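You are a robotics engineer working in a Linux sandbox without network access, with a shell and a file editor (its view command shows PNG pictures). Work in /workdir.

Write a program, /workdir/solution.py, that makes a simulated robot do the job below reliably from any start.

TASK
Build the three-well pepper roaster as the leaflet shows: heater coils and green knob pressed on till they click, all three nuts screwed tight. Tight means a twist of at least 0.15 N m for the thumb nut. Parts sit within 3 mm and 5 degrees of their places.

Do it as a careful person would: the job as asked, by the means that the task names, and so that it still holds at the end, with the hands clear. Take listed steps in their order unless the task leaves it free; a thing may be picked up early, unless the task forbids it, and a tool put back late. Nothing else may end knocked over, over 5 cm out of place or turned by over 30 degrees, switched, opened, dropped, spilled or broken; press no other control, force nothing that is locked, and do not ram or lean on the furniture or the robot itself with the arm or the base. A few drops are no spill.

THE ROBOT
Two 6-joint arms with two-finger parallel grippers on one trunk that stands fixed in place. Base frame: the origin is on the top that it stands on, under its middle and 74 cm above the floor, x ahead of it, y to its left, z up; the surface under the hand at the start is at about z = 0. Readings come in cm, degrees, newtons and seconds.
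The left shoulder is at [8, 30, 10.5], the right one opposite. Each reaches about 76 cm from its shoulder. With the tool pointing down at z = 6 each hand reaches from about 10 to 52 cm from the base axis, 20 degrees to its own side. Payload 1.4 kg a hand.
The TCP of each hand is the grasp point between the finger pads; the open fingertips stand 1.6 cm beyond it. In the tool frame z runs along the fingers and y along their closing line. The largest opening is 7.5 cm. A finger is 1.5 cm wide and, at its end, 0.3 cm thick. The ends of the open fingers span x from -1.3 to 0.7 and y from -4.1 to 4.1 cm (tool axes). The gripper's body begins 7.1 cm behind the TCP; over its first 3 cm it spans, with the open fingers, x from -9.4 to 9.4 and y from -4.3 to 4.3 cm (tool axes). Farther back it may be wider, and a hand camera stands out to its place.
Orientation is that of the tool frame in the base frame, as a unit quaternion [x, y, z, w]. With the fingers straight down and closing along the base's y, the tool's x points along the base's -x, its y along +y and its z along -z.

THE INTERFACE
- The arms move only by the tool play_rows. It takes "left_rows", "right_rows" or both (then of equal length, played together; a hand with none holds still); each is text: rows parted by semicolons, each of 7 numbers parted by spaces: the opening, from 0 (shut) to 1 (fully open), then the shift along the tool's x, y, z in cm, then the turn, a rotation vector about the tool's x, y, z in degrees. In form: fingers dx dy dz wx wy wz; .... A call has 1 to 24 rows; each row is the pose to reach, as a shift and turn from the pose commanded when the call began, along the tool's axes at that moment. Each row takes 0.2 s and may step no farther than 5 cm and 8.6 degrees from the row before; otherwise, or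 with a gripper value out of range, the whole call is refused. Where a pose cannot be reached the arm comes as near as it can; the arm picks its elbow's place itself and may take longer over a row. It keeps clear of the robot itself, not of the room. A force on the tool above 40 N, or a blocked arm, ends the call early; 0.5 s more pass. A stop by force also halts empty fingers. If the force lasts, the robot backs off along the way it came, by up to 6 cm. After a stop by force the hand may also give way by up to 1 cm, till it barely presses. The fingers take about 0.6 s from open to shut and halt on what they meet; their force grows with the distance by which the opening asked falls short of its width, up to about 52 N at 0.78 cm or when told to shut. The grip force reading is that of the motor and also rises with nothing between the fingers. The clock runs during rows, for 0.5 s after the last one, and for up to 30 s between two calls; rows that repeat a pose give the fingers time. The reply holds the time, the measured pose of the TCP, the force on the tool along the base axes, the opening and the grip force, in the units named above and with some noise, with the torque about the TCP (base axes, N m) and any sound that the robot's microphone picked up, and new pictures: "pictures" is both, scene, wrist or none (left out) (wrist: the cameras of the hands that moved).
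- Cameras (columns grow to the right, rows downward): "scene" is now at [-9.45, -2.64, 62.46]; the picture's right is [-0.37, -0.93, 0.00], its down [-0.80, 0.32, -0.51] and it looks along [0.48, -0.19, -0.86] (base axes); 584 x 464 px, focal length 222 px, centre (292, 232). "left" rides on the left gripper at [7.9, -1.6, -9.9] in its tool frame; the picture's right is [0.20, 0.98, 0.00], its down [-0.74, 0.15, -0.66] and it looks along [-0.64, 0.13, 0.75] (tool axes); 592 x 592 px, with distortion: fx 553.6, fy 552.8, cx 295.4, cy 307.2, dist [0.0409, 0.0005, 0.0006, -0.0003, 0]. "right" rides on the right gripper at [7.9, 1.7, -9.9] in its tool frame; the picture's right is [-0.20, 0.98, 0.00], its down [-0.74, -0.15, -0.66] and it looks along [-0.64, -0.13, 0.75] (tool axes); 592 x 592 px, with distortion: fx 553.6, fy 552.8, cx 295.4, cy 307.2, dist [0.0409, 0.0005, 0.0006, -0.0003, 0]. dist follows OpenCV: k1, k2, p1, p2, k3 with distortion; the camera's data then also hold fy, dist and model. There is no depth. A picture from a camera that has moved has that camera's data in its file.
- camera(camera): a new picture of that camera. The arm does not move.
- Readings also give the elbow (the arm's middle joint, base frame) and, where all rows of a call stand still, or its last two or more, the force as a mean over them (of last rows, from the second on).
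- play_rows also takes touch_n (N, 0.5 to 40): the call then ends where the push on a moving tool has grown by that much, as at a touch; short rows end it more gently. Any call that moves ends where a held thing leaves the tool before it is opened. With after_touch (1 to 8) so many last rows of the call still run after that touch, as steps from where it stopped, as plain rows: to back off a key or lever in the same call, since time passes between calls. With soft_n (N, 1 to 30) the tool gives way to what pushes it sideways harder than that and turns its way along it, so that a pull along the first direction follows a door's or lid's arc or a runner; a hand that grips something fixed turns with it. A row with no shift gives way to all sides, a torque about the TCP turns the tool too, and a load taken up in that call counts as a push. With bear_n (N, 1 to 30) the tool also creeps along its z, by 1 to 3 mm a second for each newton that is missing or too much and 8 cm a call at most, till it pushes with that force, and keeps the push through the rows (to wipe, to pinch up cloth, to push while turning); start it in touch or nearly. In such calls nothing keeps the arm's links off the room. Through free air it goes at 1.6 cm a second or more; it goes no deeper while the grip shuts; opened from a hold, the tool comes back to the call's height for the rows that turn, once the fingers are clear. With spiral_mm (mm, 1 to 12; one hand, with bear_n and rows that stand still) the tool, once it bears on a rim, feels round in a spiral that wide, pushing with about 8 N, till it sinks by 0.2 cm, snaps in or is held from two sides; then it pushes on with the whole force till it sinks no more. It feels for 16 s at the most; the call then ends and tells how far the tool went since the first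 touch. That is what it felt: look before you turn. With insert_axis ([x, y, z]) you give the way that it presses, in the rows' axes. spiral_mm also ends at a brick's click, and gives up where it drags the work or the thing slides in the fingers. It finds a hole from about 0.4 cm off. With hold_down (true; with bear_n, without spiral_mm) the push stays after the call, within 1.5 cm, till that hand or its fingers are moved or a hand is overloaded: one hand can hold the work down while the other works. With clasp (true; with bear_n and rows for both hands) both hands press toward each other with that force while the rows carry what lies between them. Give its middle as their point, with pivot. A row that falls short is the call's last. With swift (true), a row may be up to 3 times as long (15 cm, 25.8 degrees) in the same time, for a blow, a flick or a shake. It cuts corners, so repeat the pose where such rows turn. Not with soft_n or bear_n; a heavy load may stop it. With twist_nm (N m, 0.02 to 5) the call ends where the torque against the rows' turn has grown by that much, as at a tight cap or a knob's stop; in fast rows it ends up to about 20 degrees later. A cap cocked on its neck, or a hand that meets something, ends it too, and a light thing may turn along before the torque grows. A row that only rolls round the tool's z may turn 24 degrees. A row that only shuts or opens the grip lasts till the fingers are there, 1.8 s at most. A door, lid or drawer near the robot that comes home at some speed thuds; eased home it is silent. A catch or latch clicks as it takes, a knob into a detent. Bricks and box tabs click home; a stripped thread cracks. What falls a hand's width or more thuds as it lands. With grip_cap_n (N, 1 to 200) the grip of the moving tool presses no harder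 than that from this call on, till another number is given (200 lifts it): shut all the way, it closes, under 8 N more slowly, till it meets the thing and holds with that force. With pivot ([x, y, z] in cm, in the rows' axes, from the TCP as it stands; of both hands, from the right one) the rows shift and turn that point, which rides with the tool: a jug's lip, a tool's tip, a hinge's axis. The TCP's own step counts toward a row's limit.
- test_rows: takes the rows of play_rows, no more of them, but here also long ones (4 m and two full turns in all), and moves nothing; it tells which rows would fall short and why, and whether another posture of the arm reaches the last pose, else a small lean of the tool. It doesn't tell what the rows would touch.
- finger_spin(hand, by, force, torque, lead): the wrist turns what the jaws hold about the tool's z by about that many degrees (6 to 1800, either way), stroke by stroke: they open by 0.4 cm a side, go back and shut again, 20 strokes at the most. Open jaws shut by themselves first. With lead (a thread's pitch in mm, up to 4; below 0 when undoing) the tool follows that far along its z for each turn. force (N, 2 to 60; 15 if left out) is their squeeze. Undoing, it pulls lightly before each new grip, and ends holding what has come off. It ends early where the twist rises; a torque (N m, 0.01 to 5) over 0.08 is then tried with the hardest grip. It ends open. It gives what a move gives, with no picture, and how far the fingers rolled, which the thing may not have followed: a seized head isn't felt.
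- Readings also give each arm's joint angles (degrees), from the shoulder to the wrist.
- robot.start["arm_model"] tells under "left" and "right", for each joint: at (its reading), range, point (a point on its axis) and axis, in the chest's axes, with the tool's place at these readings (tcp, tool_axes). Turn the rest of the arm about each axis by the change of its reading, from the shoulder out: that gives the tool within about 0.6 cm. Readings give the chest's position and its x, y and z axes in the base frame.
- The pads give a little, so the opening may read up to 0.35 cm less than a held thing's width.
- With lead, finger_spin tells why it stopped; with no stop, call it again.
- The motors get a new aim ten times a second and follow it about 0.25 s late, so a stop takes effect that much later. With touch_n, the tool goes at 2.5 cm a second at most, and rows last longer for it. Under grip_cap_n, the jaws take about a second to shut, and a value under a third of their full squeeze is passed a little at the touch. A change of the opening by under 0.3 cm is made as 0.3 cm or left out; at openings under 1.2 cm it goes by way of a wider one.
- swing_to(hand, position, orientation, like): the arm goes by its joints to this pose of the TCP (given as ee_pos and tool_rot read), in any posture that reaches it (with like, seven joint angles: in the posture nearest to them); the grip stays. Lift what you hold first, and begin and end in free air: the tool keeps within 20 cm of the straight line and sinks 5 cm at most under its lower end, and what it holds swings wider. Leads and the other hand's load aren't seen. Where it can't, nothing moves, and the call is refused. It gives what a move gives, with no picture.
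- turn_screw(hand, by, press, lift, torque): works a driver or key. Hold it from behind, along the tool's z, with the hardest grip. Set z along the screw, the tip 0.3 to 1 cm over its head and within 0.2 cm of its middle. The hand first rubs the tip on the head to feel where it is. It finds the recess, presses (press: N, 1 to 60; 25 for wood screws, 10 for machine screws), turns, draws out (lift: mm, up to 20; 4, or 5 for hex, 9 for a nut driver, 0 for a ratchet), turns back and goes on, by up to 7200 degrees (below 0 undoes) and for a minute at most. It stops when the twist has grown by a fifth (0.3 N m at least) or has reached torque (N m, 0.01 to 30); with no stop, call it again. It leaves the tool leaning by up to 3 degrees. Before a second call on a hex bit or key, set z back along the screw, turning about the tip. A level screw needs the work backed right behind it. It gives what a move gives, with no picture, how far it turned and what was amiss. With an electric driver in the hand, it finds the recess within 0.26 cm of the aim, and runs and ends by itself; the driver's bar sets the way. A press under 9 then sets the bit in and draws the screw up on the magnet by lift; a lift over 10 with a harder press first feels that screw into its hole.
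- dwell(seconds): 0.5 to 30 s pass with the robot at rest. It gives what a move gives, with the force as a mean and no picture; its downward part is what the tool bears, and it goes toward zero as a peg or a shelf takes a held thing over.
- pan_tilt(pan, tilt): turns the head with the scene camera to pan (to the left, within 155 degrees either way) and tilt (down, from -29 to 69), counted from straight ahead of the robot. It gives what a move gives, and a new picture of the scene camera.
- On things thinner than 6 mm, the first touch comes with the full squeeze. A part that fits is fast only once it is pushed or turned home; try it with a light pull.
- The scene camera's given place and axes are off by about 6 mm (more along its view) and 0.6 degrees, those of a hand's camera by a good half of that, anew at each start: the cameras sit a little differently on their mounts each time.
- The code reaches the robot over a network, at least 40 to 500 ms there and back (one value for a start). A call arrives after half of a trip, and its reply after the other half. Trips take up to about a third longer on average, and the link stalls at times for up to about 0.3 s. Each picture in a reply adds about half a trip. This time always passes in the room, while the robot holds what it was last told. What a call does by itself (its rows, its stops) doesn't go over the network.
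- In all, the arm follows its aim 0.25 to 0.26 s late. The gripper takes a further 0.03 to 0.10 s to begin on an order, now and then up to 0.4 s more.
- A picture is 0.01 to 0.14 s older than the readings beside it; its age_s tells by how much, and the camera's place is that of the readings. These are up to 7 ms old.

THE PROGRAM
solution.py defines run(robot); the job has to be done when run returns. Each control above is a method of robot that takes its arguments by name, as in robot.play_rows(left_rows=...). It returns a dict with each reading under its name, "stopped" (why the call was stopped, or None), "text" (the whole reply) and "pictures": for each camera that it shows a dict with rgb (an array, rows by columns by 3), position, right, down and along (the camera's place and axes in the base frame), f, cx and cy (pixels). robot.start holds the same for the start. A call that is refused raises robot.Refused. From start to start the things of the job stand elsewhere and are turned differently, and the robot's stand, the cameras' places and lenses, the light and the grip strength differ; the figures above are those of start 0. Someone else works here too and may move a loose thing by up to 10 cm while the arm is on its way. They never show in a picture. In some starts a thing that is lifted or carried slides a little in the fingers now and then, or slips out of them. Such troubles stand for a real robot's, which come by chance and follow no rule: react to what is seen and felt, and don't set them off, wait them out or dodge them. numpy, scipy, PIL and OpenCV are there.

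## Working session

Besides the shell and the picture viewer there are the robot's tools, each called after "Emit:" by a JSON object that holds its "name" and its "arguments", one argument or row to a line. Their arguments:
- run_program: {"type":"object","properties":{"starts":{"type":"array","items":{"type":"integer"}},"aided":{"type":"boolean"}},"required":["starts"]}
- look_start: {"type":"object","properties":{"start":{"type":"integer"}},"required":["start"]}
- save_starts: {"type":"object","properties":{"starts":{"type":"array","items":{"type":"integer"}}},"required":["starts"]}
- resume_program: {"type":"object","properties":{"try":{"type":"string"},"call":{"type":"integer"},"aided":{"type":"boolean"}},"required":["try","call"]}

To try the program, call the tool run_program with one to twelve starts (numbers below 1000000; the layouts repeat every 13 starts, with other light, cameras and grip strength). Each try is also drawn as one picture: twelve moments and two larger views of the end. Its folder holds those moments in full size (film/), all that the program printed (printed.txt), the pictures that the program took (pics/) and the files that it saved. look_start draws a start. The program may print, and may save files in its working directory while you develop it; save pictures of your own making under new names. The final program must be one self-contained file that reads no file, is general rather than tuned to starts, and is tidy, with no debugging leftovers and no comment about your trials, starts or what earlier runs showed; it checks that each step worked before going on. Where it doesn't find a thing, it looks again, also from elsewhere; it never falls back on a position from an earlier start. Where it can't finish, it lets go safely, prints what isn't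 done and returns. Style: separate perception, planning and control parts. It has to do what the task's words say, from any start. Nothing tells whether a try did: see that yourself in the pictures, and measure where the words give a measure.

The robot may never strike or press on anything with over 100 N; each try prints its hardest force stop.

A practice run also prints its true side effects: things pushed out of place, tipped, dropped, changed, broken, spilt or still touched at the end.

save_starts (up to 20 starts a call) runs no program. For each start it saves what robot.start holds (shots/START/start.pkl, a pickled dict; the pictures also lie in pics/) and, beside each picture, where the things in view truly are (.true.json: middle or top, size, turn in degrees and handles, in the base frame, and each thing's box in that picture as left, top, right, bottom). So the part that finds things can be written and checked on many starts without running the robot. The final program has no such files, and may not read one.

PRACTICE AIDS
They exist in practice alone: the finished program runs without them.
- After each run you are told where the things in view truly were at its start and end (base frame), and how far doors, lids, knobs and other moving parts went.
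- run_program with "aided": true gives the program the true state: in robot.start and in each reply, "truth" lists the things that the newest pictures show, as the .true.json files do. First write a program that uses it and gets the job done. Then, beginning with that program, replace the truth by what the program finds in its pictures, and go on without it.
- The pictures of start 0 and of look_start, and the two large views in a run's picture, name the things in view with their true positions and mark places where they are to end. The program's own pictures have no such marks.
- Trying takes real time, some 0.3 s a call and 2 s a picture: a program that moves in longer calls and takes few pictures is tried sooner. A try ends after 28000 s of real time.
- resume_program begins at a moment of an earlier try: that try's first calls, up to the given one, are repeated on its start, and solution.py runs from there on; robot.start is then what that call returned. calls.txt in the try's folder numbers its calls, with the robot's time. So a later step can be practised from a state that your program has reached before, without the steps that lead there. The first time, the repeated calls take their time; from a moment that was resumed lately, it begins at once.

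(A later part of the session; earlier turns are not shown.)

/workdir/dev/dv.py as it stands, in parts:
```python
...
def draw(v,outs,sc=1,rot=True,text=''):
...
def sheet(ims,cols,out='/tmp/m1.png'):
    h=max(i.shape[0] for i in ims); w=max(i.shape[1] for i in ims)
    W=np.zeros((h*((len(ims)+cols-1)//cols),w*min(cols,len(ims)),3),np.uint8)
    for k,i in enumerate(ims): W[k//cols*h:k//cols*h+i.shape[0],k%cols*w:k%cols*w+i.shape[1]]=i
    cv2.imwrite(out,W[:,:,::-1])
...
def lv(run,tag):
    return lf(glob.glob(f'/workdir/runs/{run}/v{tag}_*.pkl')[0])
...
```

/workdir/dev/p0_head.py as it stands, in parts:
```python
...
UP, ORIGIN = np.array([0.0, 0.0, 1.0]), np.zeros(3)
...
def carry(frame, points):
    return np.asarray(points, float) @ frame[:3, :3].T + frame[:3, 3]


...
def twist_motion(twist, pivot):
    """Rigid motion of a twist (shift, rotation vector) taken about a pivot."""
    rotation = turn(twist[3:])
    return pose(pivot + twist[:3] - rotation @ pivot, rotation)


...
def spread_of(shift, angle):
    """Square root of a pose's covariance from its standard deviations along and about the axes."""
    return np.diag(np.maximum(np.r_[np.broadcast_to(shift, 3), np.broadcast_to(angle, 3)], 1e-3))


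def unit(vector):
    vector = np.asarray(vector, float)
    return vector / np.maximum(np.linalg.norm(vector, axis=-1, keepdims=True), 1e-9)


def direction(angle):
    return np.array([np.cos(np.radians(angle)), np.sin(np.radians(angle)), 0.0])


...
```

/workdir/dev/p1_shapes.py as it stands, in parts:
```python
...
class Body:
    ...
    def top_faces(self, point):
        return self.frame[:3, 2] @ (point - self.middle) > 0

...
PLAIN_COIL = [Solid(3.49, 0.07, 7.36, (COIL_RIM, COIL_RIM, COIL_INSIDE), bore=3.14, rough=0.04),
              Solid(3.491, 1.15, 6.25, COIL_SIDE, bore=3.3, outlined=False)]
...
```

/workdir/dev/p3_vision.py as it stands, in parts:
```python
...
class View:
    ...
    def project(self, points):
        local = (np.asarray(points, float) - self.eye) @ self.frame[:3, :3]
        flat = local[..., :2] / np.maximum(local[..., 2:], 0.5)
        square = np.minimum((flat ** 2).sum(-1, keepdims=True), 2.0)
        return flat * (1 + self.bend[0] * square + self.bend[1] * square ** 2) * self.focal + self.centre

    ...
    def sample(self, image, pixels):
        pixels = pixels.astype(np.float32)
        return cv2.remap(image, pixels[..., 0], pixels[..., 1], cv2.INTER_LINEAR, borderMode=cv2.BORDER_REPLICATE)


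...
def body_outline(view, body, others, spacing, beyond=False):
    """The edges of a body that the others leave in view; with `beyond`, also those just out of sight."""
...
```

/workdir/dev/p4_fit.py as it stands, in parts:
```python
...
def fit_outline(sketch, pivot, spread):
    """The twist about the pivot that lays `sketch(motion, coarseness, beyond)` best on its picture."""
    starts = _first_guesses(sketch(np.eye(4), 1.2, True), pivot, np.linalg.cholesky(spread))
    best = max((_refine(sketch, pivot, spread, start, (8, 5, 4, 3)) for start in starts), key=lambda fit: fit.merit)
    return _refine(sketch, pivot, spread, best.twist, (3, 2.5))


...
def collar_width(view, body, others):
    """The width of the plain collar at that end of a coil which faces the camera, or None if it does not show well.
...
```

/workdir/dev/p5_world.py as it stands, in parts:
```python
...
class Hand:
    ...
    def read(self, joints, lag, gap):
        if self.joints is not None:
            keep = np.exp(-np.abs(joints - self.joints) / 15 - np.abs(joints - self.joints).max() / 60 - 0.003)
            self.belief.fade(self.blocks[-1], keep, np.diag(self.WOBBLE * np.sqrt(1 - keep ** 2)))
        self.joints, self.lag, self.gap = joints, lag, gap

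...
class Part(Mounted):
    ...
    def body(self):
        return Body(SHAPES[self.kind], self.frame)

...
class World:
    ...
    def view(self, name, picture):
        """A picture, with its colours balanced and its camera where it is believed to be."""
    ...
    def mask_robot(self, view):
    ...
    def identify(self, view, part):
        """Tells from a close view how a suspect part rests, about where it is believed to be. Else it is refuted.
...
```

```bash
cd /workdir/dev; cat p[0-9]_*.py > ../solution.py; python -m py_compile ../solution.py && echo ok; cat t37.py; cat x13.py; grep -n "def identify" -A48 p5_world.py; grep -n "PLAIN_COIL\|\"coil\"" p0_head.py p1_shapes.py
```

```text
ok
exec(open('/workdir/dev/dv.py').read())
from multiprocessing import Pool
def one(f):
    out=[]
    try:
        d=lf(f); W=d['world']
        W.__dict__.setdefault('refuted',[])
        v=W.view(d['name'],d['picture']); W.mask_robot(v)
        for p in W.parts:
            if p.kind=='coil' and p.known and v.covers(p.body) and np.linalg.norm(p.body.middle-v.eye)<38 and not p.fast:
                if np.linalg.norm(v.project(p.body.middle)-v.centre)>260 and p.carrier is None: continue
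                if not W.find(v,p,least_share=0.35).good: continue
                o=W.bodies([p]); b=p.body
                way=unit(np.cross(UP,np.cross(b.middle-v.eye,UP))) if not p.fallen else b.frame[:3,2]
                sc=[collar_width(v,b,o)]+[collar_width(v,Body(b.solids,shifted(b.upended,s*way)),o) for s in(-0.6,0.6)]
                el=np.degrees(np.arcsin(b.frame[:3,2]@unit(v.eye-carry(b.frame,7.4*UP*(b.frame[:3,2]@(v.eye-b.middle)>0)))))
                out.append((f.split('runs/')[1],round(float(np.linalg.norm(b.middle-v.eye))),round(float(lean(p.frame))),type(p.carrier).__name__[0],round(float(el)),[np.nan if x is None else round(float(x),2) for x in sc]))
    except Exception as e: out.append((f,repr(e)))
    return out
fs=[f for pat in sys.argv[1:] for f in sorted(glob.glob('/workdir/runs/'+pat+'/v*_[lr]*.pkl')) if int(os.path.basename(f)[1:].split('_')[0])<150]
with Pool(2) as P: R=[x for o in P.map(one,fs[::2]) for x in o]
pickle.dump(R,open('/tmp/ribs.pkl','wb'))
E=[r for r in R if len(r)==2]; R=[r for r in R if len(r)>2]; print(len(fs),len(R),E[:3])
a=np.array([r[5] for r in R]); bins=[0,.6,.7,.75,.8,.85,.9,.95,1,1.05,1.1,1.2,2]; print(bins)
for k in range(3): print('hist',np.histogram(a[:,k],bins)[0],np.isnan(a[:,k]).sum())
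for r in R:
    if max(np.nan_to_num(r[5]))>0.95: print(r)


def run(robot):
    job=fresh(robot); W=job.world; G=globals(); real=G['seems_upended']; old_id=World.identify; old_press=Fitter.press
    mode='B' if int(robot.start['left_ee_pos'][0]*100)%2 else 'A'; S=dict(cheat=True,believed=None,p=None); say('mode',mode)
    def seems(view,body,others):
        r=real(view,body,others); say('  [%d] collar'%N(),collar_width(view,body,others) if body.solids is SHAPES['coil'] else '-','top faces',body.top_faces(view.eye),'lean %.0f'%lean(body.frame),'flip',r,'cheat',S['cheat'])
        return body.frame[:3,2]@S['believed'][:3,2]<-0.5 if S['cheat'] and S['part'] is S['p'] else r
    def identify(s,view,part):
        S['believed'],S['part']=part.frame,part
        if mode=='A' and part is S['p'] and not part.fallen: S['cheat']=False
        old_id(s,view,part); say('   -> known',part.known,'lean %.0f'%lean(part.frame),true_rel(job,part)[-22:])
    def press(s,arm,goal):
        if arm.load is S['p']: S['cheat']=False
        old_press(s,arm,goal); say('  [%d] clicked'%N(),arm.side)
    G['seems_upended']=seems; World.identify=identify; Fitter.press=press
    def go():
        job.scout.survey()
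        coils=sorted((p for p in W.parts if p.kind=='coil'),key=lambda p:p.place[1])
        p=S['p']=coils[int(robot.start['right_ee_pos'][0]*100)%3]; p.suspect=True; p.rest_at(p.body.upended,0.2); p.suspect=False
        job.step('coil')
    guarded(go); guarded(job.wind_up); save(job,'end'); say('t=%.0f clicks'%job.rig.robot.t,job.fitter.clicks)
409:    def identify(self, view, part):
410-        """Tells from a close view how a suspect part rests, about where it is believed to be. Else it is refuted.
411-
412-        The outline gives the way of its axis, and its looks tell which end is its top. With a nut, only memory can.
413-        """
414-        place, believed = part.body.middle * (1, 1, 0), part.frame
415-        heading = bearing(believed[:3, 2 if part.fallen else 0])
416-        self._try_at(view, part, [pose(place, about_z(heading + yaw)) @ resting(part.kind, tilt)
417-                                  for tilt in part.tilts for yaw in yaws_of(part.kind, tilt)])
418-        if not part.known:
419-            part.rest_at(believed, 1.0)
420-            return self.refute(part)
421-        if (seems_upended(view, part.body, self.bodies(without=[part])) if part.kind in EITHER_END
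422-                else part.kind == "nut" and part.frame[:3, 2] @ believed[:3, 2] < -0.5):
423-            self._try_at(view, part, [part.body.upended])
424-
425-    def orient_base(self, view):
426-        """The bare base looks alike every third of a turn, but for its control box."""
427-        frames = [self.base.frame @ pose(rotation=about_z(yaw)) for yaw in (0, 120, 240)]
428-        showing = [box_showing(view, frame) for frame in frames]
429-        if self.base.known and max(showing) > showing[0] + 0.25:
430-            self.base.rest_at(frames[np.argmax(showing)], 0.5)
431-            self.find(view, self.base)
432-
433-
p1_shapes.py:79:    "coil": [Solid(3.5, 6.67, 7.4, COIL_RIM, bore=3.19), Solid(3.47, 1.6, 6.67, COIL_SIDE, bore=3.25, rough=0.05),
p1_shapes.py:90:PLAIN_COIL = [Solid(3.49, 0.07, 7.36, (COIL_RIM, COIL_RIM, COIL_INSIDE), bore=3.14, rough=0.04),
p1_shapes.py:92:COUNTS = {"base": 1, "shell": 1, "plate": 1, "coil": 3, "well": 3, "lid": 3, "nut": 3, "knob": 1}
p1_shapes.py:93:PRESSED = ("coil", "knob")
p1_shapes.py:95:WEIGHT = {"shell": 2.0, "plate": 1.0, "well": 1.0, "coil": 1.0, "lid": 0.2, "nut": 0.2, "knob": 0.1}
p1_shapes.py:97:FALLEN = {"coil": (90, 180), "well": (90, 180), "nut": (90,), "lid": (138, 180), "knob": (90, 180)}
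p1_shapes.py:98:EITHER_END, WIDEST_TOP_COLLAR = ("coil", "well", "knob"), 1.0
```

```bash
cd /workdir/runs; ls -d 04*; for s in 0 7; do echo == $s; grep -n -i "upend\|collar\|verdict\|truth\|setback\|coil" 048_start$s/log.txt | cut -c1-200 | head -70; done
```

```text
040_start28
040_start33
040_start34
040_start43
040_start45
041_start51
041_start52
041_start54
041_start58
041_start59
041_start60
041_start61
041_start62
041_start63
041_start66
041_start69
041_start71
042_start58
043_start58
044_start58
045_start58
046_start58
047_start58
048_start0
048_start10
048_start11
048_start4
048_start58
048_start7
== 0
8:     005_scene coil 0.73/106 [ 0.13 -0.11  0.08  0.2  -0.04 -0.01]
9:     005_scene coil 0.81/117 [ 0.21  0.27 -0.36  0.31 -0.02  0.01]
10:     005_scene coil 0.69/99 [-0.33 -0.15  0.17  0.29 -0.09  0.  ]
25:     008_scene coil 0.74/106 [-0.2  -0.02  0.32  0.26 -0.12 -0.  ]
26:     008_scene coil 0.83/119 [ 0.22  0.09 -0.33  0.28  0.01  0.  ]
27:     008_scene coil 0.71/103 [-0.15  0.02  0.2   0.09  0.07 -0.  ]
53:     015_left coil 0.89/36 [ 0.05 -0.    0.01 -0.    0.01 -0.02]
65:     019_scene coil 0.82/118 [ 0.1   0.05 -0.17  0.16  0.18  0.  ]
66:     019_scene coil 0.74/108 [-0.27  0.03  0.34  0.28 -0.04  0.  ]
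67:     019_scene coil 0.77/89 [ 0.08  0.04  0.2   0.19  1.   -0.04]
77:[20 t=78] pick coil [28.68  0.55] left pitch 42 yaw -57 roll -0 merit 1.1 1.4
78:     022_left coil 0.81/51 [ 0.01  0.12  0.05  0.07 -0.03  0.03]
80:     022_left coil 0.83/162 [ 0.11  0.06 -0.16 -0.4  -0.24 -0.02]
86:     026_left coil 0.68/155 [ 0.05  0.12 -0.01 -0.04  0.05  0.16]
87:     026_left coil 0.78/167 [ 0.09  0.1   0.   -0.5  -0.23  0.16]
93:     029_left coil 0.69/157 [-0.05 -0.01  0.   -0.08  0.04 -0.05]
94:     029_left coil 0.76/148 [ 0.02  0.06 -0.02 -0.31 -0.2   0.03]
99:     032_left coil 0.46/182 [-0.02 -0.08 -0.06 -0.19  0.16 -0.06]
100:     032_left coil 0.68/61 [-0.01  0.01 -0.01  0.03  0.16  0.  ]
104:     035_left coil 0.51/193 [ 0.06 -0.   -0.02 -0.22  0.31  0.  ]
106:     038_left coil 0.55/214 [ 0.02 -0.01 -0.06 -0.12  0.1   0.37]
110:  [45] put down coil [29.07 35.08  3.5 ] tilt 90
114:     046_scene coil 0.80/115 [ 0.05  0.02 -0.08  0.09 -0.04 -0.  ]
115:     046_scene coil 0.73/106 [-0.25 -0.    0.31  0.35 -0.05  0.  ]
122:     046_scene coil 0.18/13! [ 0.04  0.03 -0.03 -0.16  0.01  2.54]
125:     049_left coil 0.74/274 [-0.2  -0.43 -0.16  0.35  0.26 -0.58]
126:  [49] collar 0.7500000000000003 top faces True lean 90 flip False cheat True
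127:     049_left coil 0.68/203 [ 0.03 -0.2  -0.13 -0.03  0.1  -0.06]
128:  [49] identify coil True [29.05 34.38  3.5 ] tilt 90 axis 84 TRUE [29.0, 34.5] [-1.0, 8.0] tilt 90 yaw 174.0
130:[49 t=162] pick coil [28.64 30.7 ] left pitch 0 yaw 84 roll -0 merit 1.4 1.9
131:     051_left coil 0.61/160 [-0.19 -0.53 -0.14 -0.42  0.93  0.68]
134:     054_left coil 0.67/271 [-0.06 -0.17 -0.12 -0.04  0.33  0.34]
136:     056_left coil 0.67/277 [ 0.04 -0.    0.   -0.07 -0.02  0.15]
138:     059_left coil 0.52/275 [-0.4  -0.15 -0.03  0.03 -0.1   0.17]
140:     063_left coil 0.53/260 [ 0.01 -0.07  0.03 -0.03 -0.01 -0.3 ]
142:     065_left coil 0.56/266 [-0.02 -0.03  0.02 -0.08  0.18 -0.1 ]
146:  [72] put down coil [18.97 -3.24  3.5 ] tilt 90
150:     073_scene coil 0.81/116 [ 0.08  0.03 -0.12  0.12  0.19 -0.  ]
154:     073_scene coil 0.79/69 [-0.4   0.14  0.83  0.31 -0.65  1.03]
155:     073_scene coil 0.80/60 [-0.28  0.    0.36  0.52  0.09  0.  ]
161:     076_right coil 0.66/244 [ 0.62  0.4   0.47  0.82 -0.01 -2.28]
162:  [76] collar 0.8900000000000005 top faces True lean 90 flip False cheat True
163:     076_right coil 0.72/210 [-0.15 -0.05 -0.1  -0.27  0.43  0.67]
164:  [76] identify coil True [19.45 -2.8   3.5 ] tilt 90 axis 23 TRUE [19.6, -2.6] [-0.6, 7.6] tilt 90 yaw 113.0
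166:[77 t=258] pick coil [16.05 -4.26] left pitch -28 yaw 23 roll 0 merit 1.1 3.3
167:     079_left coil 0.58/228 [-0.65 -0.27 -0.28 -0.04  0.32  0.87]
170:     079_left coil 0.59/10 [ 0.01  0.06  0.01  0.03 -0.02  0.06]
174:     083_left coil 0.55/274 [ 0.14 -0.05 -0.08 -0.09 -0.08  0.18]
178:     086_left coil 0.56/355 [ 0.11 -0.03 -0.09 -0.05 -0.02  0.11]
180:     090_left coil 0.54/319 [ 0.03 -0.03 -0.04  0.07 -0.13  0.28]
182:     092_left coil 0.51/276 [-0.   -0.01 -0.01 -0.02  0.18  0.03]
186:  [99] put down coil [34.21 23.41  3.7 ] tilt 0
190:     100_scene coil 0.79/111 [ 0.01  0.01 -0.02  0.43  0.08  0.  ]
191:     100_scene coil 0.73/107 [-0.25  0.01  0.34  0.31  0.09 -0.  ]
195:     100_scene coil 0.72/77 [-1.09  0.12  0.55 -0.15  0.07  0.09]
201:     102_left coil 0.68/249 [-0.39  0.59 -0.12  0.15 -1.04 -0.01]
202:  [102] collar 1.0900000000000007 top faces True lean 0 flip True cheat False
203:     102_left coil 0.75/221 [0.54 0.01 0.14 0.14 0.67 0.  ]
204:  [102] identify coil True [33.8  24.28  3.7 ] tilt 180 axis 166 TRUE [33.4, 24.3] [0.0, 7.4] tilt 180 yaw -15.0
207:     104_left coil 0.67/250 [-0.6   0.07 -0.09  0.11 -0.96 -0.01]
208:  [104] collar 1.0900000000000007 top faces True lean 0 flip True cheat False
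209:     104_left coil 0.75/219 [ 0.58 -0.01  0.12  0.26  0.71 -0.  ]
210:  [104] identify coil True [33.78 24.32  3.7 ] tilt 180 axis 159 TRUE [33.4, 24.3] [0.0, 7.4] tilt 180 yaw -15.0
212:[104 t=336] pick coil [33.78 24.32] left pitch 14 yaw -1 roll 0 merit 1.3 1.4
213:     106_left coil 0.69/115 [-0.18 -0.07 -0.01  0.11  0.09 -0.02]
215:     108_left coil 0.78/248 [ 0.04 -0.01  0.03  0.28 -0.28  0.03]
217:     111_left coil 0.68/300 [ 0.03  0.06 -0.05  0.18 -0.27  0.04]
218:     114_left coil 0.73/322 [ 0.1   0.06  0.26 -0.04  1.   -0.01]
220:     117_left coil 0.69/306 [-0.02  0.03  0.03  0.03 -0.01  0.04]
223:  [124] put down coil [45.04 18.78  3.5 ] tilt 90
== 7
8:     005_scene coil 0.91/125 [ 0.16 -0.41 -0.27  0.12  0.06 -0.02]
9:     005_scene coil 0.82/113 [ 0.55 -0.04 -0.11  0.17  0.07 -0.02]
10:     005_scene coil 0.88/123 [ 0.37  0.45 -0.16  0.19  0.19  0.02]
29:     008_scene coil 0.89/124 [ 0.06 -0.   -0.08  0.15  0.13 -0.  ]
30:     008_scene coil 0.91/125 [-0.   -0.    0.02  0.1   0.06 -0.  ]
31:     008_scene coil 0.91/125 [ 0.12  0.06 -0.18  0.2   0.03  0.  ]
59:     015_left coil 0.89/78 [ 0.04 -0.03  0.    0.07  0.03 -0.02]
70:     019_scene coil 0.91/125 [-0.01 -0.    0.02  0.03  0.11  0.  ]
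71:     019_scene coil 0.92/125 [ 0.13  0.07 -0.2   0.09  0.08 -0.  ]
72:     019_scene coil 0.82/100 [ 0.31 -0.04 -0.03  0.34  1.16 -0.05]
83:[20 t=71] pick coil [28.78 -8.27] left pitch 14 yaw -71 roll -0 merit 1.3 1.3
84:     022_left coil 0.60/122 [-0.35  0.    0.25 -0.1   0.17 -0.22]
91:     027_left coil 0.72/235 [ 0.03  0.09  0.08 -0.18 -0.04  0.06]
95:     030_left coil 0.59/244 [-0.09  0.05  0.01 -0.22 -0.07 -0.03]
99:     034_left coil 0.68/307 [ 0.06 -0.05  0.36  0.46  0.22 -0.03]
101:     037_left coil 0.66/302 [-0.02  0.07  0.07  0.17  0.03 -0.02]
104:  [44] put down coil [40.99 23.04  3.5 ] tilt 90
108:     045_scene coil 0.90/124 [-0.03 -0.    0.05  0.05  0.1   0.  ]
109:     045_scene coil 0.90/124 [ 0.1   0.05 -0.16  0.18  0.04 -0.  ]
110:     045_scene coil 0.74/97 [-0.04  0.96  0.37 -0.45 -0.05 -0.91]
119:     047_left coil 0.80/231 [ 0.08  0.99 -0.22 -0.35  0.19  0.88]
120:  [47] collar 0.9500000000000005 top faces False lean 90 flip True cheat True
121:     047_left coil 0.60/217 [-0.02  0.37 -0.02 -0.12 -0.    0.26]
122:  [47] identify coil True [41.36 25.31  3.5 ] tilt 90 axis -84 TRUE [41.6, 24.0] [-0.7, 7.6] tilt 90 yaw 5.0
124:[47 t=146] pick coil [40.99 28.99] left pitch 0 yaw -264 roll -0 merit 1.3 1.9
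125:     049_left coil 0.57/131 [-0.13 -0.08 -0.   -0.12  0.14  0.2 ]
128:     053_left coil 0.69/252 [-0.03  0.04 -0.4  -0.03  0.43  0.57]
130:     055_left coil 0.70/259 [-0.03 -0.01 -0.07 -0.11  0.07  0.23]
132:     058_left coil 0.49/340 [ 0.04 -0.02  0.06 -0.06 -0.08  0.07]
133:     062_left coil 0.51/338 [ 0.03 -0.07  0.   -0.59 -0.07  0.13]
135:     064_left coil 0.54/352 [-0.01 -0.02  0.01 -0.12  0.11  0.13]
139:  [72] put down coil [35.02 29.03  3.5 ] tilt 90
143:     073_scene coil 0.91/125 [-0.01  0.    0.01  0.15  0.13  0.  ]
144:     073_scene coil 0.91/124 [ 0.12  0.06 -0.2   0.19  0.05 -0.  ]
145:     073_scene coil 0.84/125 [-0.33 -0.91  0.19  0.37 -0.37 -0.72]
154:     075_left coil 0.80/235 [ 0.02  0.66 -0.05 -0.07  0.13  0.32]
155:  [75] collar 0.9700000000000005 top faces False lean 90 flip True cheat True
156:     075_left coil 0.58/211 [-0.02 -0.   -0.05 -0.06  0.07 -0.76]
157:  [75] identify coil True [34.92 28.98  3.5 ] tilt 90 axis -133 TRUE [34.9, 28.1] [-0.8, 7.8] tilt 90 yaw -43.0
159:[76 t=224] pick coil [37.44 31.69] right pitch 49 yaw 47 roll -0 merit 0.3 2.7
160:     079_right coil 0.68/229 [ 0.71 -0.16  2.23  1.64 -0.94  0.14]
165:     084_right coil 0.69/246 [ 0.22 -0.09 -0.05  0.08 -0.18  0.08]
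169:     088_right coil 0.67/242 [ 0.1  -0.02  0.02  0.08 -0.16  0.12]
171:     091_right coil 0.70/141 [ 0.1   0.05  0.05  0.13 -0.02 -0.13]
173:the fingers do not get round the coil
178:     093_scene coil 0.89/123 [-0.07 -0.02  0.11  0.06  0.24 -0.  ]
179:     093_scene coil 0.88/121 [ 0.08  0.04 -0.13  0.1   0.02 -0.  ]
183:     093_scene coil 0.71/51 [ 0.55 -0.   -0.57  0.16 -0.2   0.19]
188:     097_left coil 0.78/232 [-0.07 -0.09  0.04  0.08 -0.12  0.32]
189:  [97] collar 0.9850000000000005 top faces False lean 90 flip True cheat True
190:     097_left coil 0.57/211 [-0.01 -0.04 -0.05  0.26 -0.18 -0.14]
191:  [97] identify coil True [34.96 28.61  3.5 ] tilt 90 axis -132 TRUE [34.9, 28.1] [-0.8, 7.8] tilt 90 yaw -43.0
193:[97 t=293] pick coil [37.45 31.34] left pitch 14 yaw 48 roll 0 merit 0.9 2.3
194:     099_left coil 0.61/254 [ 0.12  0.54  0.12  0.39 -0.09  0.04]
198:     103_left coil 0.54/276 [-0.18 -0.01 -0.   -0.23  0.4  -0.05]
200:     106_left coil 0.59/368 [ 0.15 -0.12 -0.02 -0.46  0.47  0.  ]
201:     109_left coil 0.52/317 [-0.05 -0.09  0.16  0.62 -0.56 -0.11]
203:     111_left coil 0.53/329 [ 0.   -0.02 -0.02 -0.21 -0.22 -0.07]
207:  [118] put down coil [19.14 17.8   3.7 ] tilt 0
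211:     119_scene coil 0.90/124 [-0.06 -0.01  0.09  0.1   0.13  0.  ]
212:     119_scene coil 0.91/108 [ 0.14  0.06 -0.19  0.32  0.4  -0.  ]
216:     119_scene coil 0.93/87 [-0.01  0.51 -0.21  0.03 -0.01  0.  ]
221:     122_left coil 0.80/276 [ 0.3   0.2   0.07  0.25 -0.69 -0.02]
222:  [122] collar 1.1300000000000008 top faces True lean 0 flip True cheat False
223:     122_left coil 0.67/200 [ 0.38  0.    0.1   0.15  0.33 -0.01]
224:  [122] identify coil True [19.67 18.38  3.7 ] tilt 180 axis 157 TRUE [19.3, 18.4] [0.0, 7.4] tilt 180 yaw -75.0
227:     124_left coil 0.81/281 [-0.37  0.19 -0.07  0.49 -0.41 -0.01]
228:  [124] collar 1.1300000000000008 top faces True lean 0 flip True cheat False
229:     124_left coil 0.67/204 [ 0.37  0.    0.08  0.2   0.28 -0.01]
230:  [124] identify coil True [19.67 18.52  3.7 ] tilt 180 axis 145 TRUE [19.3, 18.4] [0.0, 7.4] tilt 180 yaw -75.0
```

```bash
cd /workdir/dev; grep -h "collar\|identify" ../runs/048_start{0,7,4,10,11,58}/log.txt | grep -v "cheat True" | cut -c1-130 | head -70; cat > t41.py <<'E'
exec(open('/workdir/dev/dv.py').read())
def strip(view, body, others):
    facing = body.frame if body.top_faces(view.eye) else body.upended
    def sketch(motion, coarseness, beyond):
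        return body_outline(view, Body(PLAIN_COIL, motion @ facing), others, 4 * coarseness, beyond)
    fit = fit_outline(sketch, body.middle, spread_of(0.5, 1.5) ** 2)
    frame = twist_motion(fit.twist, body.middle) @ facing
    depths, outward = np.arange(-0.5, 8, 0.02), np.array([direction(angle) for angle in range(0, 360, 1)])
    points = carry(frame, body.radius * outward[:, None] + (body.height - depths[:, None]) * UP)
    pixels, rays = view.project(points), unit(points - view.eye)
    toward=-rays[:,0]@frame[:3,:3]; k=np.argmax(np.sum(toward*outward,axis=1))
    im=np.roll(view.sample(view.rgb,pixels),180-k,0)[90:270].transpose(1,0,2)
    im=np.ascontiguousarray(np.clip(im*1.3,0,255).astype(np.uint8))
    for d in (0,.8,1.2,6.2,6.6,7.4): im[int((d+.5)/.02),::6]=(255,0,0)
    return draw(view,[sketch(twist_motion(fit.twist, body.middle),1,False)],1,text='%.2f'%fit.share),im
ims=[]
for a in sys.argv[1:]:
    run,tag=a.split(':'); d=lv('048_start'+run,tag); W=d['world']; v=W.view(d['name'],d['picture']); W.mask_robot(v)
    p=[p for p in W.parts if p.kind=='coil' and p.suspect][0]
    G=globals(); real=seems_upended; got=[]
    def seems(view,body,others):
        print(a,collar_width(view,body,others),body.top_faces(view.eye)); got.append(strip(view,body,others)); return real(view,body,others)
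    G['seems_upended']=seems; W.identify(v,p); G['seems_upended']=real
    A,B=got[0]; ims.append(np.hstack([A,np.pad(B,((0,592-len(B)),(0,0),(0,0)))]))
sheet(ims,2)
E
python t41.py 0:128 0:181 7:148 7:225
```

```text
  [49] identify coil True [29.05 34.38  3.5 ] tilt 90 axis 84 TRUE [29.0, 34.5] [-1.0, 8.0] tilt 90 yaw 174.0
  [76] identify coil True [19.45 -2.8   3.5 ] tilt 90 axis 23 TRUE [19.6, -2.6] [-0.6, 7.6] tilt 90 yaw 113.0
  [102] collar 1.0900000000000007 top faces True lean 0 flip True cheat False
  [102] identify coil True [33.8  24.28  3.7 ] tilt 180 axis 166 TRUE [33.4, 24.3] [0.0, 7.4] tilt 180 yaw -15.0
  [104] collar 1.0900000000000007 top faces True lean 0 flip True cheat False
  [104] identify coil True [33.78 24.32  3.7 ] tilt 180 axis 159 TRUE [33.4, 24.3] [0.0, 7.4] tilt 180 yaw -15.0
  [128] collar 0.8300000000000004 top faces False lean 90 flip True cheat False
  [128] identify coil True [44.82 19.54  3.5 ] tilt 90 axis 96 TRUE [44.6, 20.4] [-0.8, 7.8] tilt 90 yaw 6.0
  [153] collar 1.0700000000000007 top faces True lean 0 flip True cheat False
  [153] identify coil True [36.94 31.1   3.7 ] tilt 180 axis -168 TRUE [36.4, 31.5] [6.0, 13.5] tilt 179 yaw -10.0
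  [155] collar 1.0900000000000007 top faces True lean 0 flip True cheat False
  [155] identify coil True [36.9  31.16  3.7 ] tilt 180 axis -170 TRUE [36.4, 31.5] [6.0, 13.5] tilt 179 yaw -10.0
  [181] collar 0.8000000000000004 top faces True lean 90 flip False cheat False
  [181] identify coil True [42.43 35.84  3.5 ] tilt 90 axis -96 TRUE [42.1, 35.1] [-0.7, 7.6] tilt 90 yaw 174.0
  [207] collar 1.0750000000000006 top faces True lean 0 flip True cheat False
  [207] identify coil True [43.01 27.1   3.7 ] tilt 180 axis -161 TRUE [42.0, 27.3] [0.0, 7.4] tilt 180 yaw -11.0
  [209] collar 1.0900000000000007 top faces True lean 0 flip True cheat False
  [209] identify coil True [43.   27.27  3.7 ] tilt 180 axis -159 TRUE [42.0, 27.3] [0.0, 7.4] tilt 180 yaw -11.0
  [234] collar 0.7100000000000003 top faces False lean 90 flip True cheat False
  [234] identify coil True [23.43  5.26  3.5 ] tilt 90 axis 24 TRUE [23.6, 5.4] [-0.6, 7.7] tilt 90 yaw 114.0
  [264] collar 1.0700000000000007 top faces True lean 90 flip True cheat False
  [264] identify coil True [23.82  5.33  3.5 ] tilt 90 axis -24 TRUE [23.7, 5.6] [-0.7, 7.6] tilt 90 yaw 67.0
  [285] collar 1.1000000000000008 top faces False lean 90 flip False cheat False
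  [285] identify coil True [26.99 27.1   3.5 ] tilt 90 axis 60 TRUE [26.4, 27.2] [-0.4, 7.5] tilt 90 yaw 150.0
  [309] collar 0.7300000000000003 top faces True lean 0 flip False cheat False
  [309] identify coil True [19.43 33.76  3.7 ] tilt 0 axis 25 TRUE [19.3, 33.8] [0.0, 7.4] tilt 0 yaw 53.0
  [47] identify coil True [41.36 25.31  3.5 ] tilt 90 axis -84 TRUE [41.6, 24.0] [-0.7, 7.6] tilt 90 yaw 5.0
  [75] identify coil True [34.92 28.98  3.5 ] tilt 90 axis -133 TRUE [34.9, 28.1] [-0.8, 7.8] tilt 90 yaw -43.0
  [97] identify coil True [34.96 28.61  3.5 ] tilt 90 axis -132 TRUE [34.9, 28.1] [-0.8, 7.8] tilt 90 yaw -43.0
  [122] collar 1.1300000000000008 top faces True lean 0 flip True cheat False
  [122] identify coil True [19.67 18.38  3.7 ] tilt 180 axis 157 TRUE [19.3, 18.4] [0.0, 7.4] tilt 180 yaw -75.0
  [124] collar 1.1300000000000008 top faces True lean 0 flip True cheat False
  [124] identify coil True [19.67 18.52  3.7 ] tilt 180 axis 145 TRUE [19.3, 18.4] [0.0, 7.4] tilt 180 yaw -75.0
  [148] collar 0.8300000000000004 top faces True lean 90 flip False cheat False
  [148] identify coil True [38.7  33.54  3.5 ] tilt 90 axis -96 TRUE [38.8, 32.5] [-1.4, 8.3] tilt 90 yaw 173.0
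  [174] collar 1.0900000000000007 top faces True lean 0 flip True cheat False
  [174] identify coil True [31.03 35.06  3.7 ] tilt 180 axis 114 TRUE [30.9, 34.4] [0.0, 7.4] tilt 180 yaw -45.0
  [176] collar 1.0900000000000007 top faces True lean 0 flip True cheat False
  [176] identify coil True [30.91 35.03  3.7 ] tilt 180 axis 131 TRUE [30.9, 34.4] [0.0, 7.4] tilt 180 yaw -45.0
  [203] collar 1.1100000000000008 top faces False lean 90 flip False cheat False
  [203] identify coil True [23.   35.35  3.5 ] tilt 90 axis 83 TRUE [23.4, 34.8] [-1.3, 8.3] tilt 90 yaw 172.0
  [225] collar 0.9100000000000005 top faces False lean 90 flip True cheat False
  [225] identify coil True [27.31 27.12  3.5 ] tilt 90 axis -121 TRUE [27.1, 26.6] [-1.4, 8.3] tilt 90 yaw 148.0
  [248] collar 1.1300000000000008 top faces True lean 0 flip True cheat False
  [248] identify coil True [26.62 28.6   3.7 ] tilt 180 axis 147 TRUE [26.5, 28.2] [0.0, 7.4] tilt 180 yaw -120.0
  [250] collar 1.1300000000000008 top faces True lean 0 flip True cheat False
  [250] identify coil True [26.55 28.4   3.7 ] tilt 180 axis 159 TRUE [26.5, 28.2] [0.0, 7.4] tilt 180 yaw -120.0
  [261] collar 1.1300000000000008 top faces True lean 0 flip True cheat False
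  [261] identify coil True [26.61 28.44  3.7 ] tilt 180 axis 171 TRUE [26.5, 28.2] [0.0, 7.4] tilt 180 yaw -120.0
  [263] collar 1.1300000000000008 top faces True lean 0 flip True cheat False
  [263] identify coil True [26.53 28.47  3.7 ] tilt 180 axis 161 TRUE [26.5, 28.2] [0.0, 7.4] tilt 180 yaw -120.0
  [271] collar 1.1300000000000008 top faces True lean 0 flip True cheat False
  [271] identify coil True [26.58 28.36  3.7 ] tilt 180 axis 172 TRUE [26.5, 28.2] [0.0, 7.4] tilt 180 yaw -120.0
  [273] collar 1.1300000000000008 top faces True lean 0 flip True cheat False
  [273] identify coil True [26.51 28.48  3.7 ] tilt 180 axis 168 TRUE [26.5, 28.2] [0.0, 7.4] tilt 180 yaw -120.0
  [284] collar 1.1100000000000008 top faces True lean 0 flip True cheat False
  [284] identify coil True [26.55 28.37  3.7 ] tilt 180 axis 172 TRUE [26.5, 28.2] [0.0, 7.4] tilt 180 yaw -120.0
  [286] collar 1.1300000000000008 top faces True lean 0 flip True cheat False
  [286] identify coil True [26.53 28.46  3.7 ] tilt 180 axis 175 TRUE [26.5, 28.2] [0.0, 7.4] tilt 180 yaw -120.0
  [313] collar 1.0700000000000007 top faces True lean 90 flip True cheat False
  [313] identify coil True [18.3  27.36  3.5 ] tilt 90 axis 71 TRUE [18.7, 27.0] [-1.4, 8.3] tilt 90 yaw 160.0
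  [341] collar 1.0900000000000007 top faces True lean 90 flip True cheat False
  [341] identify coil True [18.37 27.16  3.5 ] tilt 90 axis 60 TRUE [18.8, 27.4] [-1.4, 8.3] tilt 90 yaw 150.0
  [398] collar 0.9500000000000005 top faces True lean 0 flip False cheat False
  [398] identify coil True [27.84 13.93  3.7 ] tilt 0 axis -128 TRUE [27.8, 13.8] [0.0, 7.4] tilt 0 yaw 88.0
  [40] identify coil True [ 23.   -12.66   3.5 ] tilt 90 axis -1 TRUE [22.4, -13.6] [-0.7, 7.6] tilt 90 yaw 88.0
  [64] identify coil True [ 25.2  -52.93   3.5 ] tilt 90 axis -119 TRUE [24.3, -53.7] [-0.6, 7.6] tilt 90 yaw -31.0
  [94] collar 1.1300000000000008 top faces False lean 180 flip False cheat False
  [94] identify coil True [17.82 21.64  3.7 ] tilt 180 axis -64 TRUE [17.9, 20.3] [0.0, 7.4] tilt 180 yaw 152.0
  [99] collar 1.1350000000000007 top faces False lean 180 flip False cheat False
0:128 0.8300000000000004 False
0:181 0.8000000000000004 True
7:148 0.8300000000000004 True
7:225 0.9100000000000005 False
```

View /tmp/m1.png

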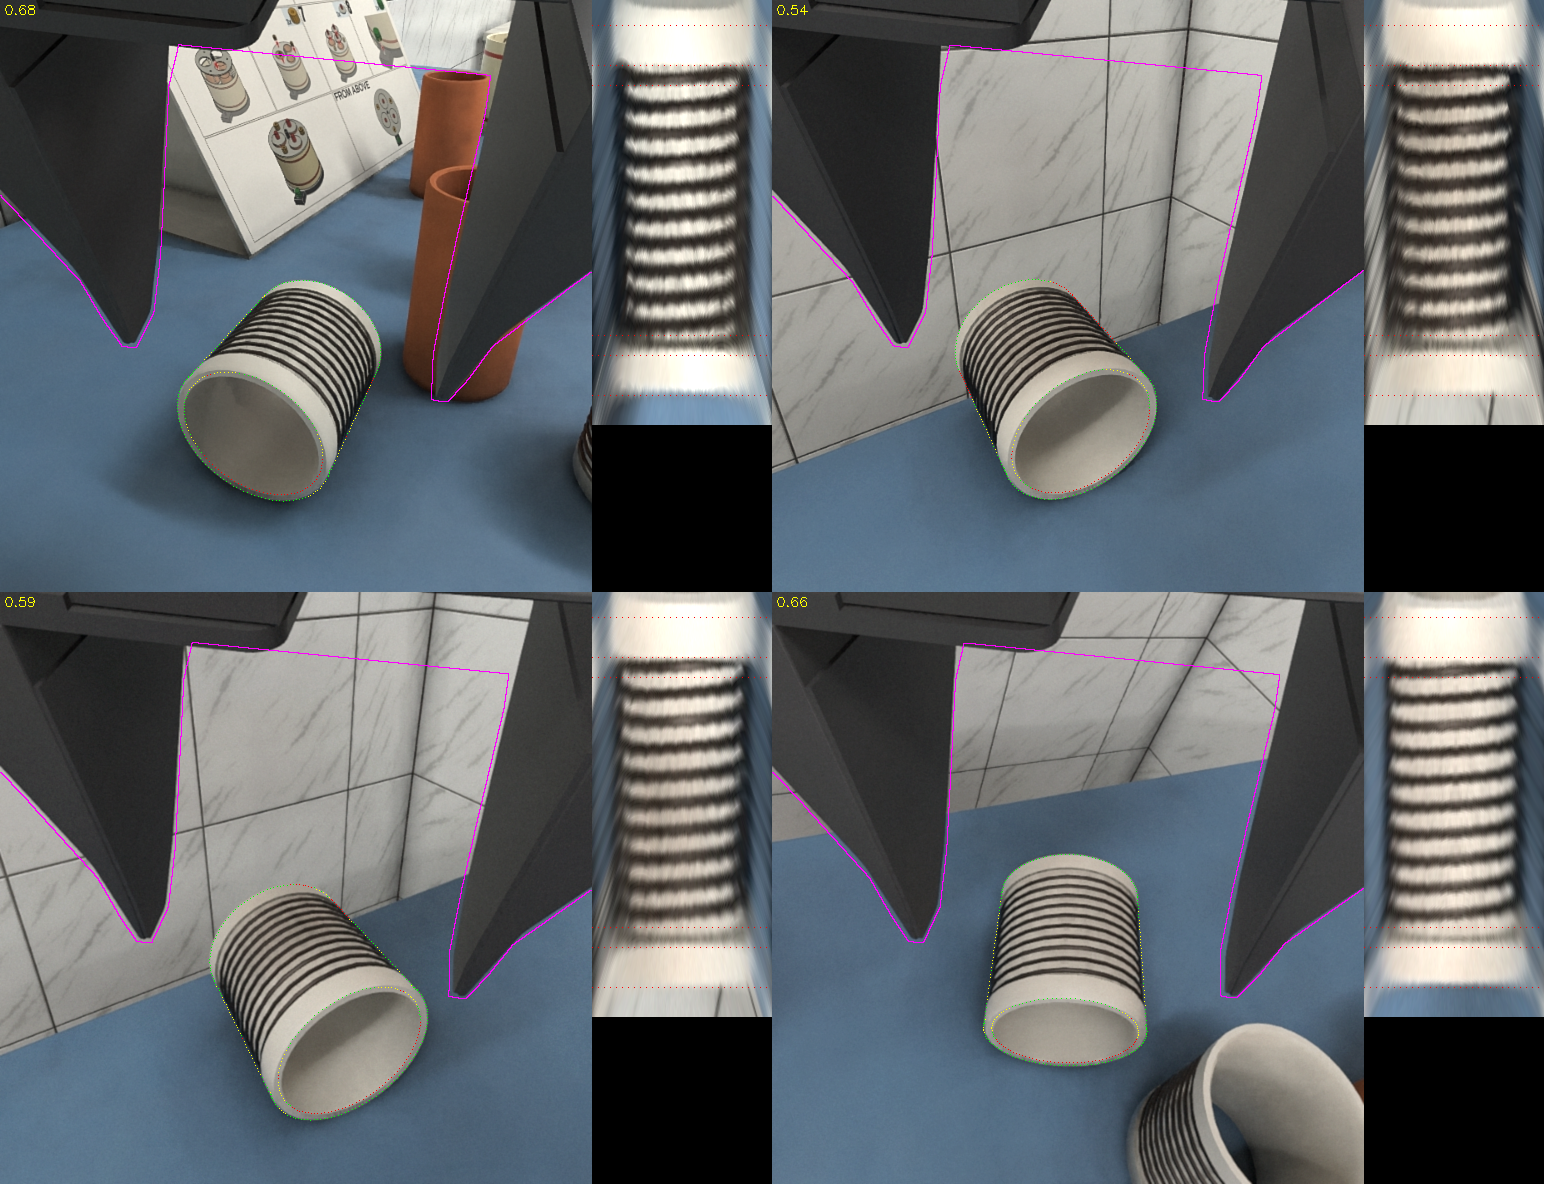

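```bash
cd /workdir/dev; python t41.py 0:102 0:264 0:285 0:309 7:203 7:398
```

```text
0:102 1.0900000000000007 True
0:264 1.0700000000000007 True
0:285 1.1000000000000008 False
0:309 0.7300000000000003 True
7:203 1.1100000000000008 False
7:398 0.9500000000000005 True
```

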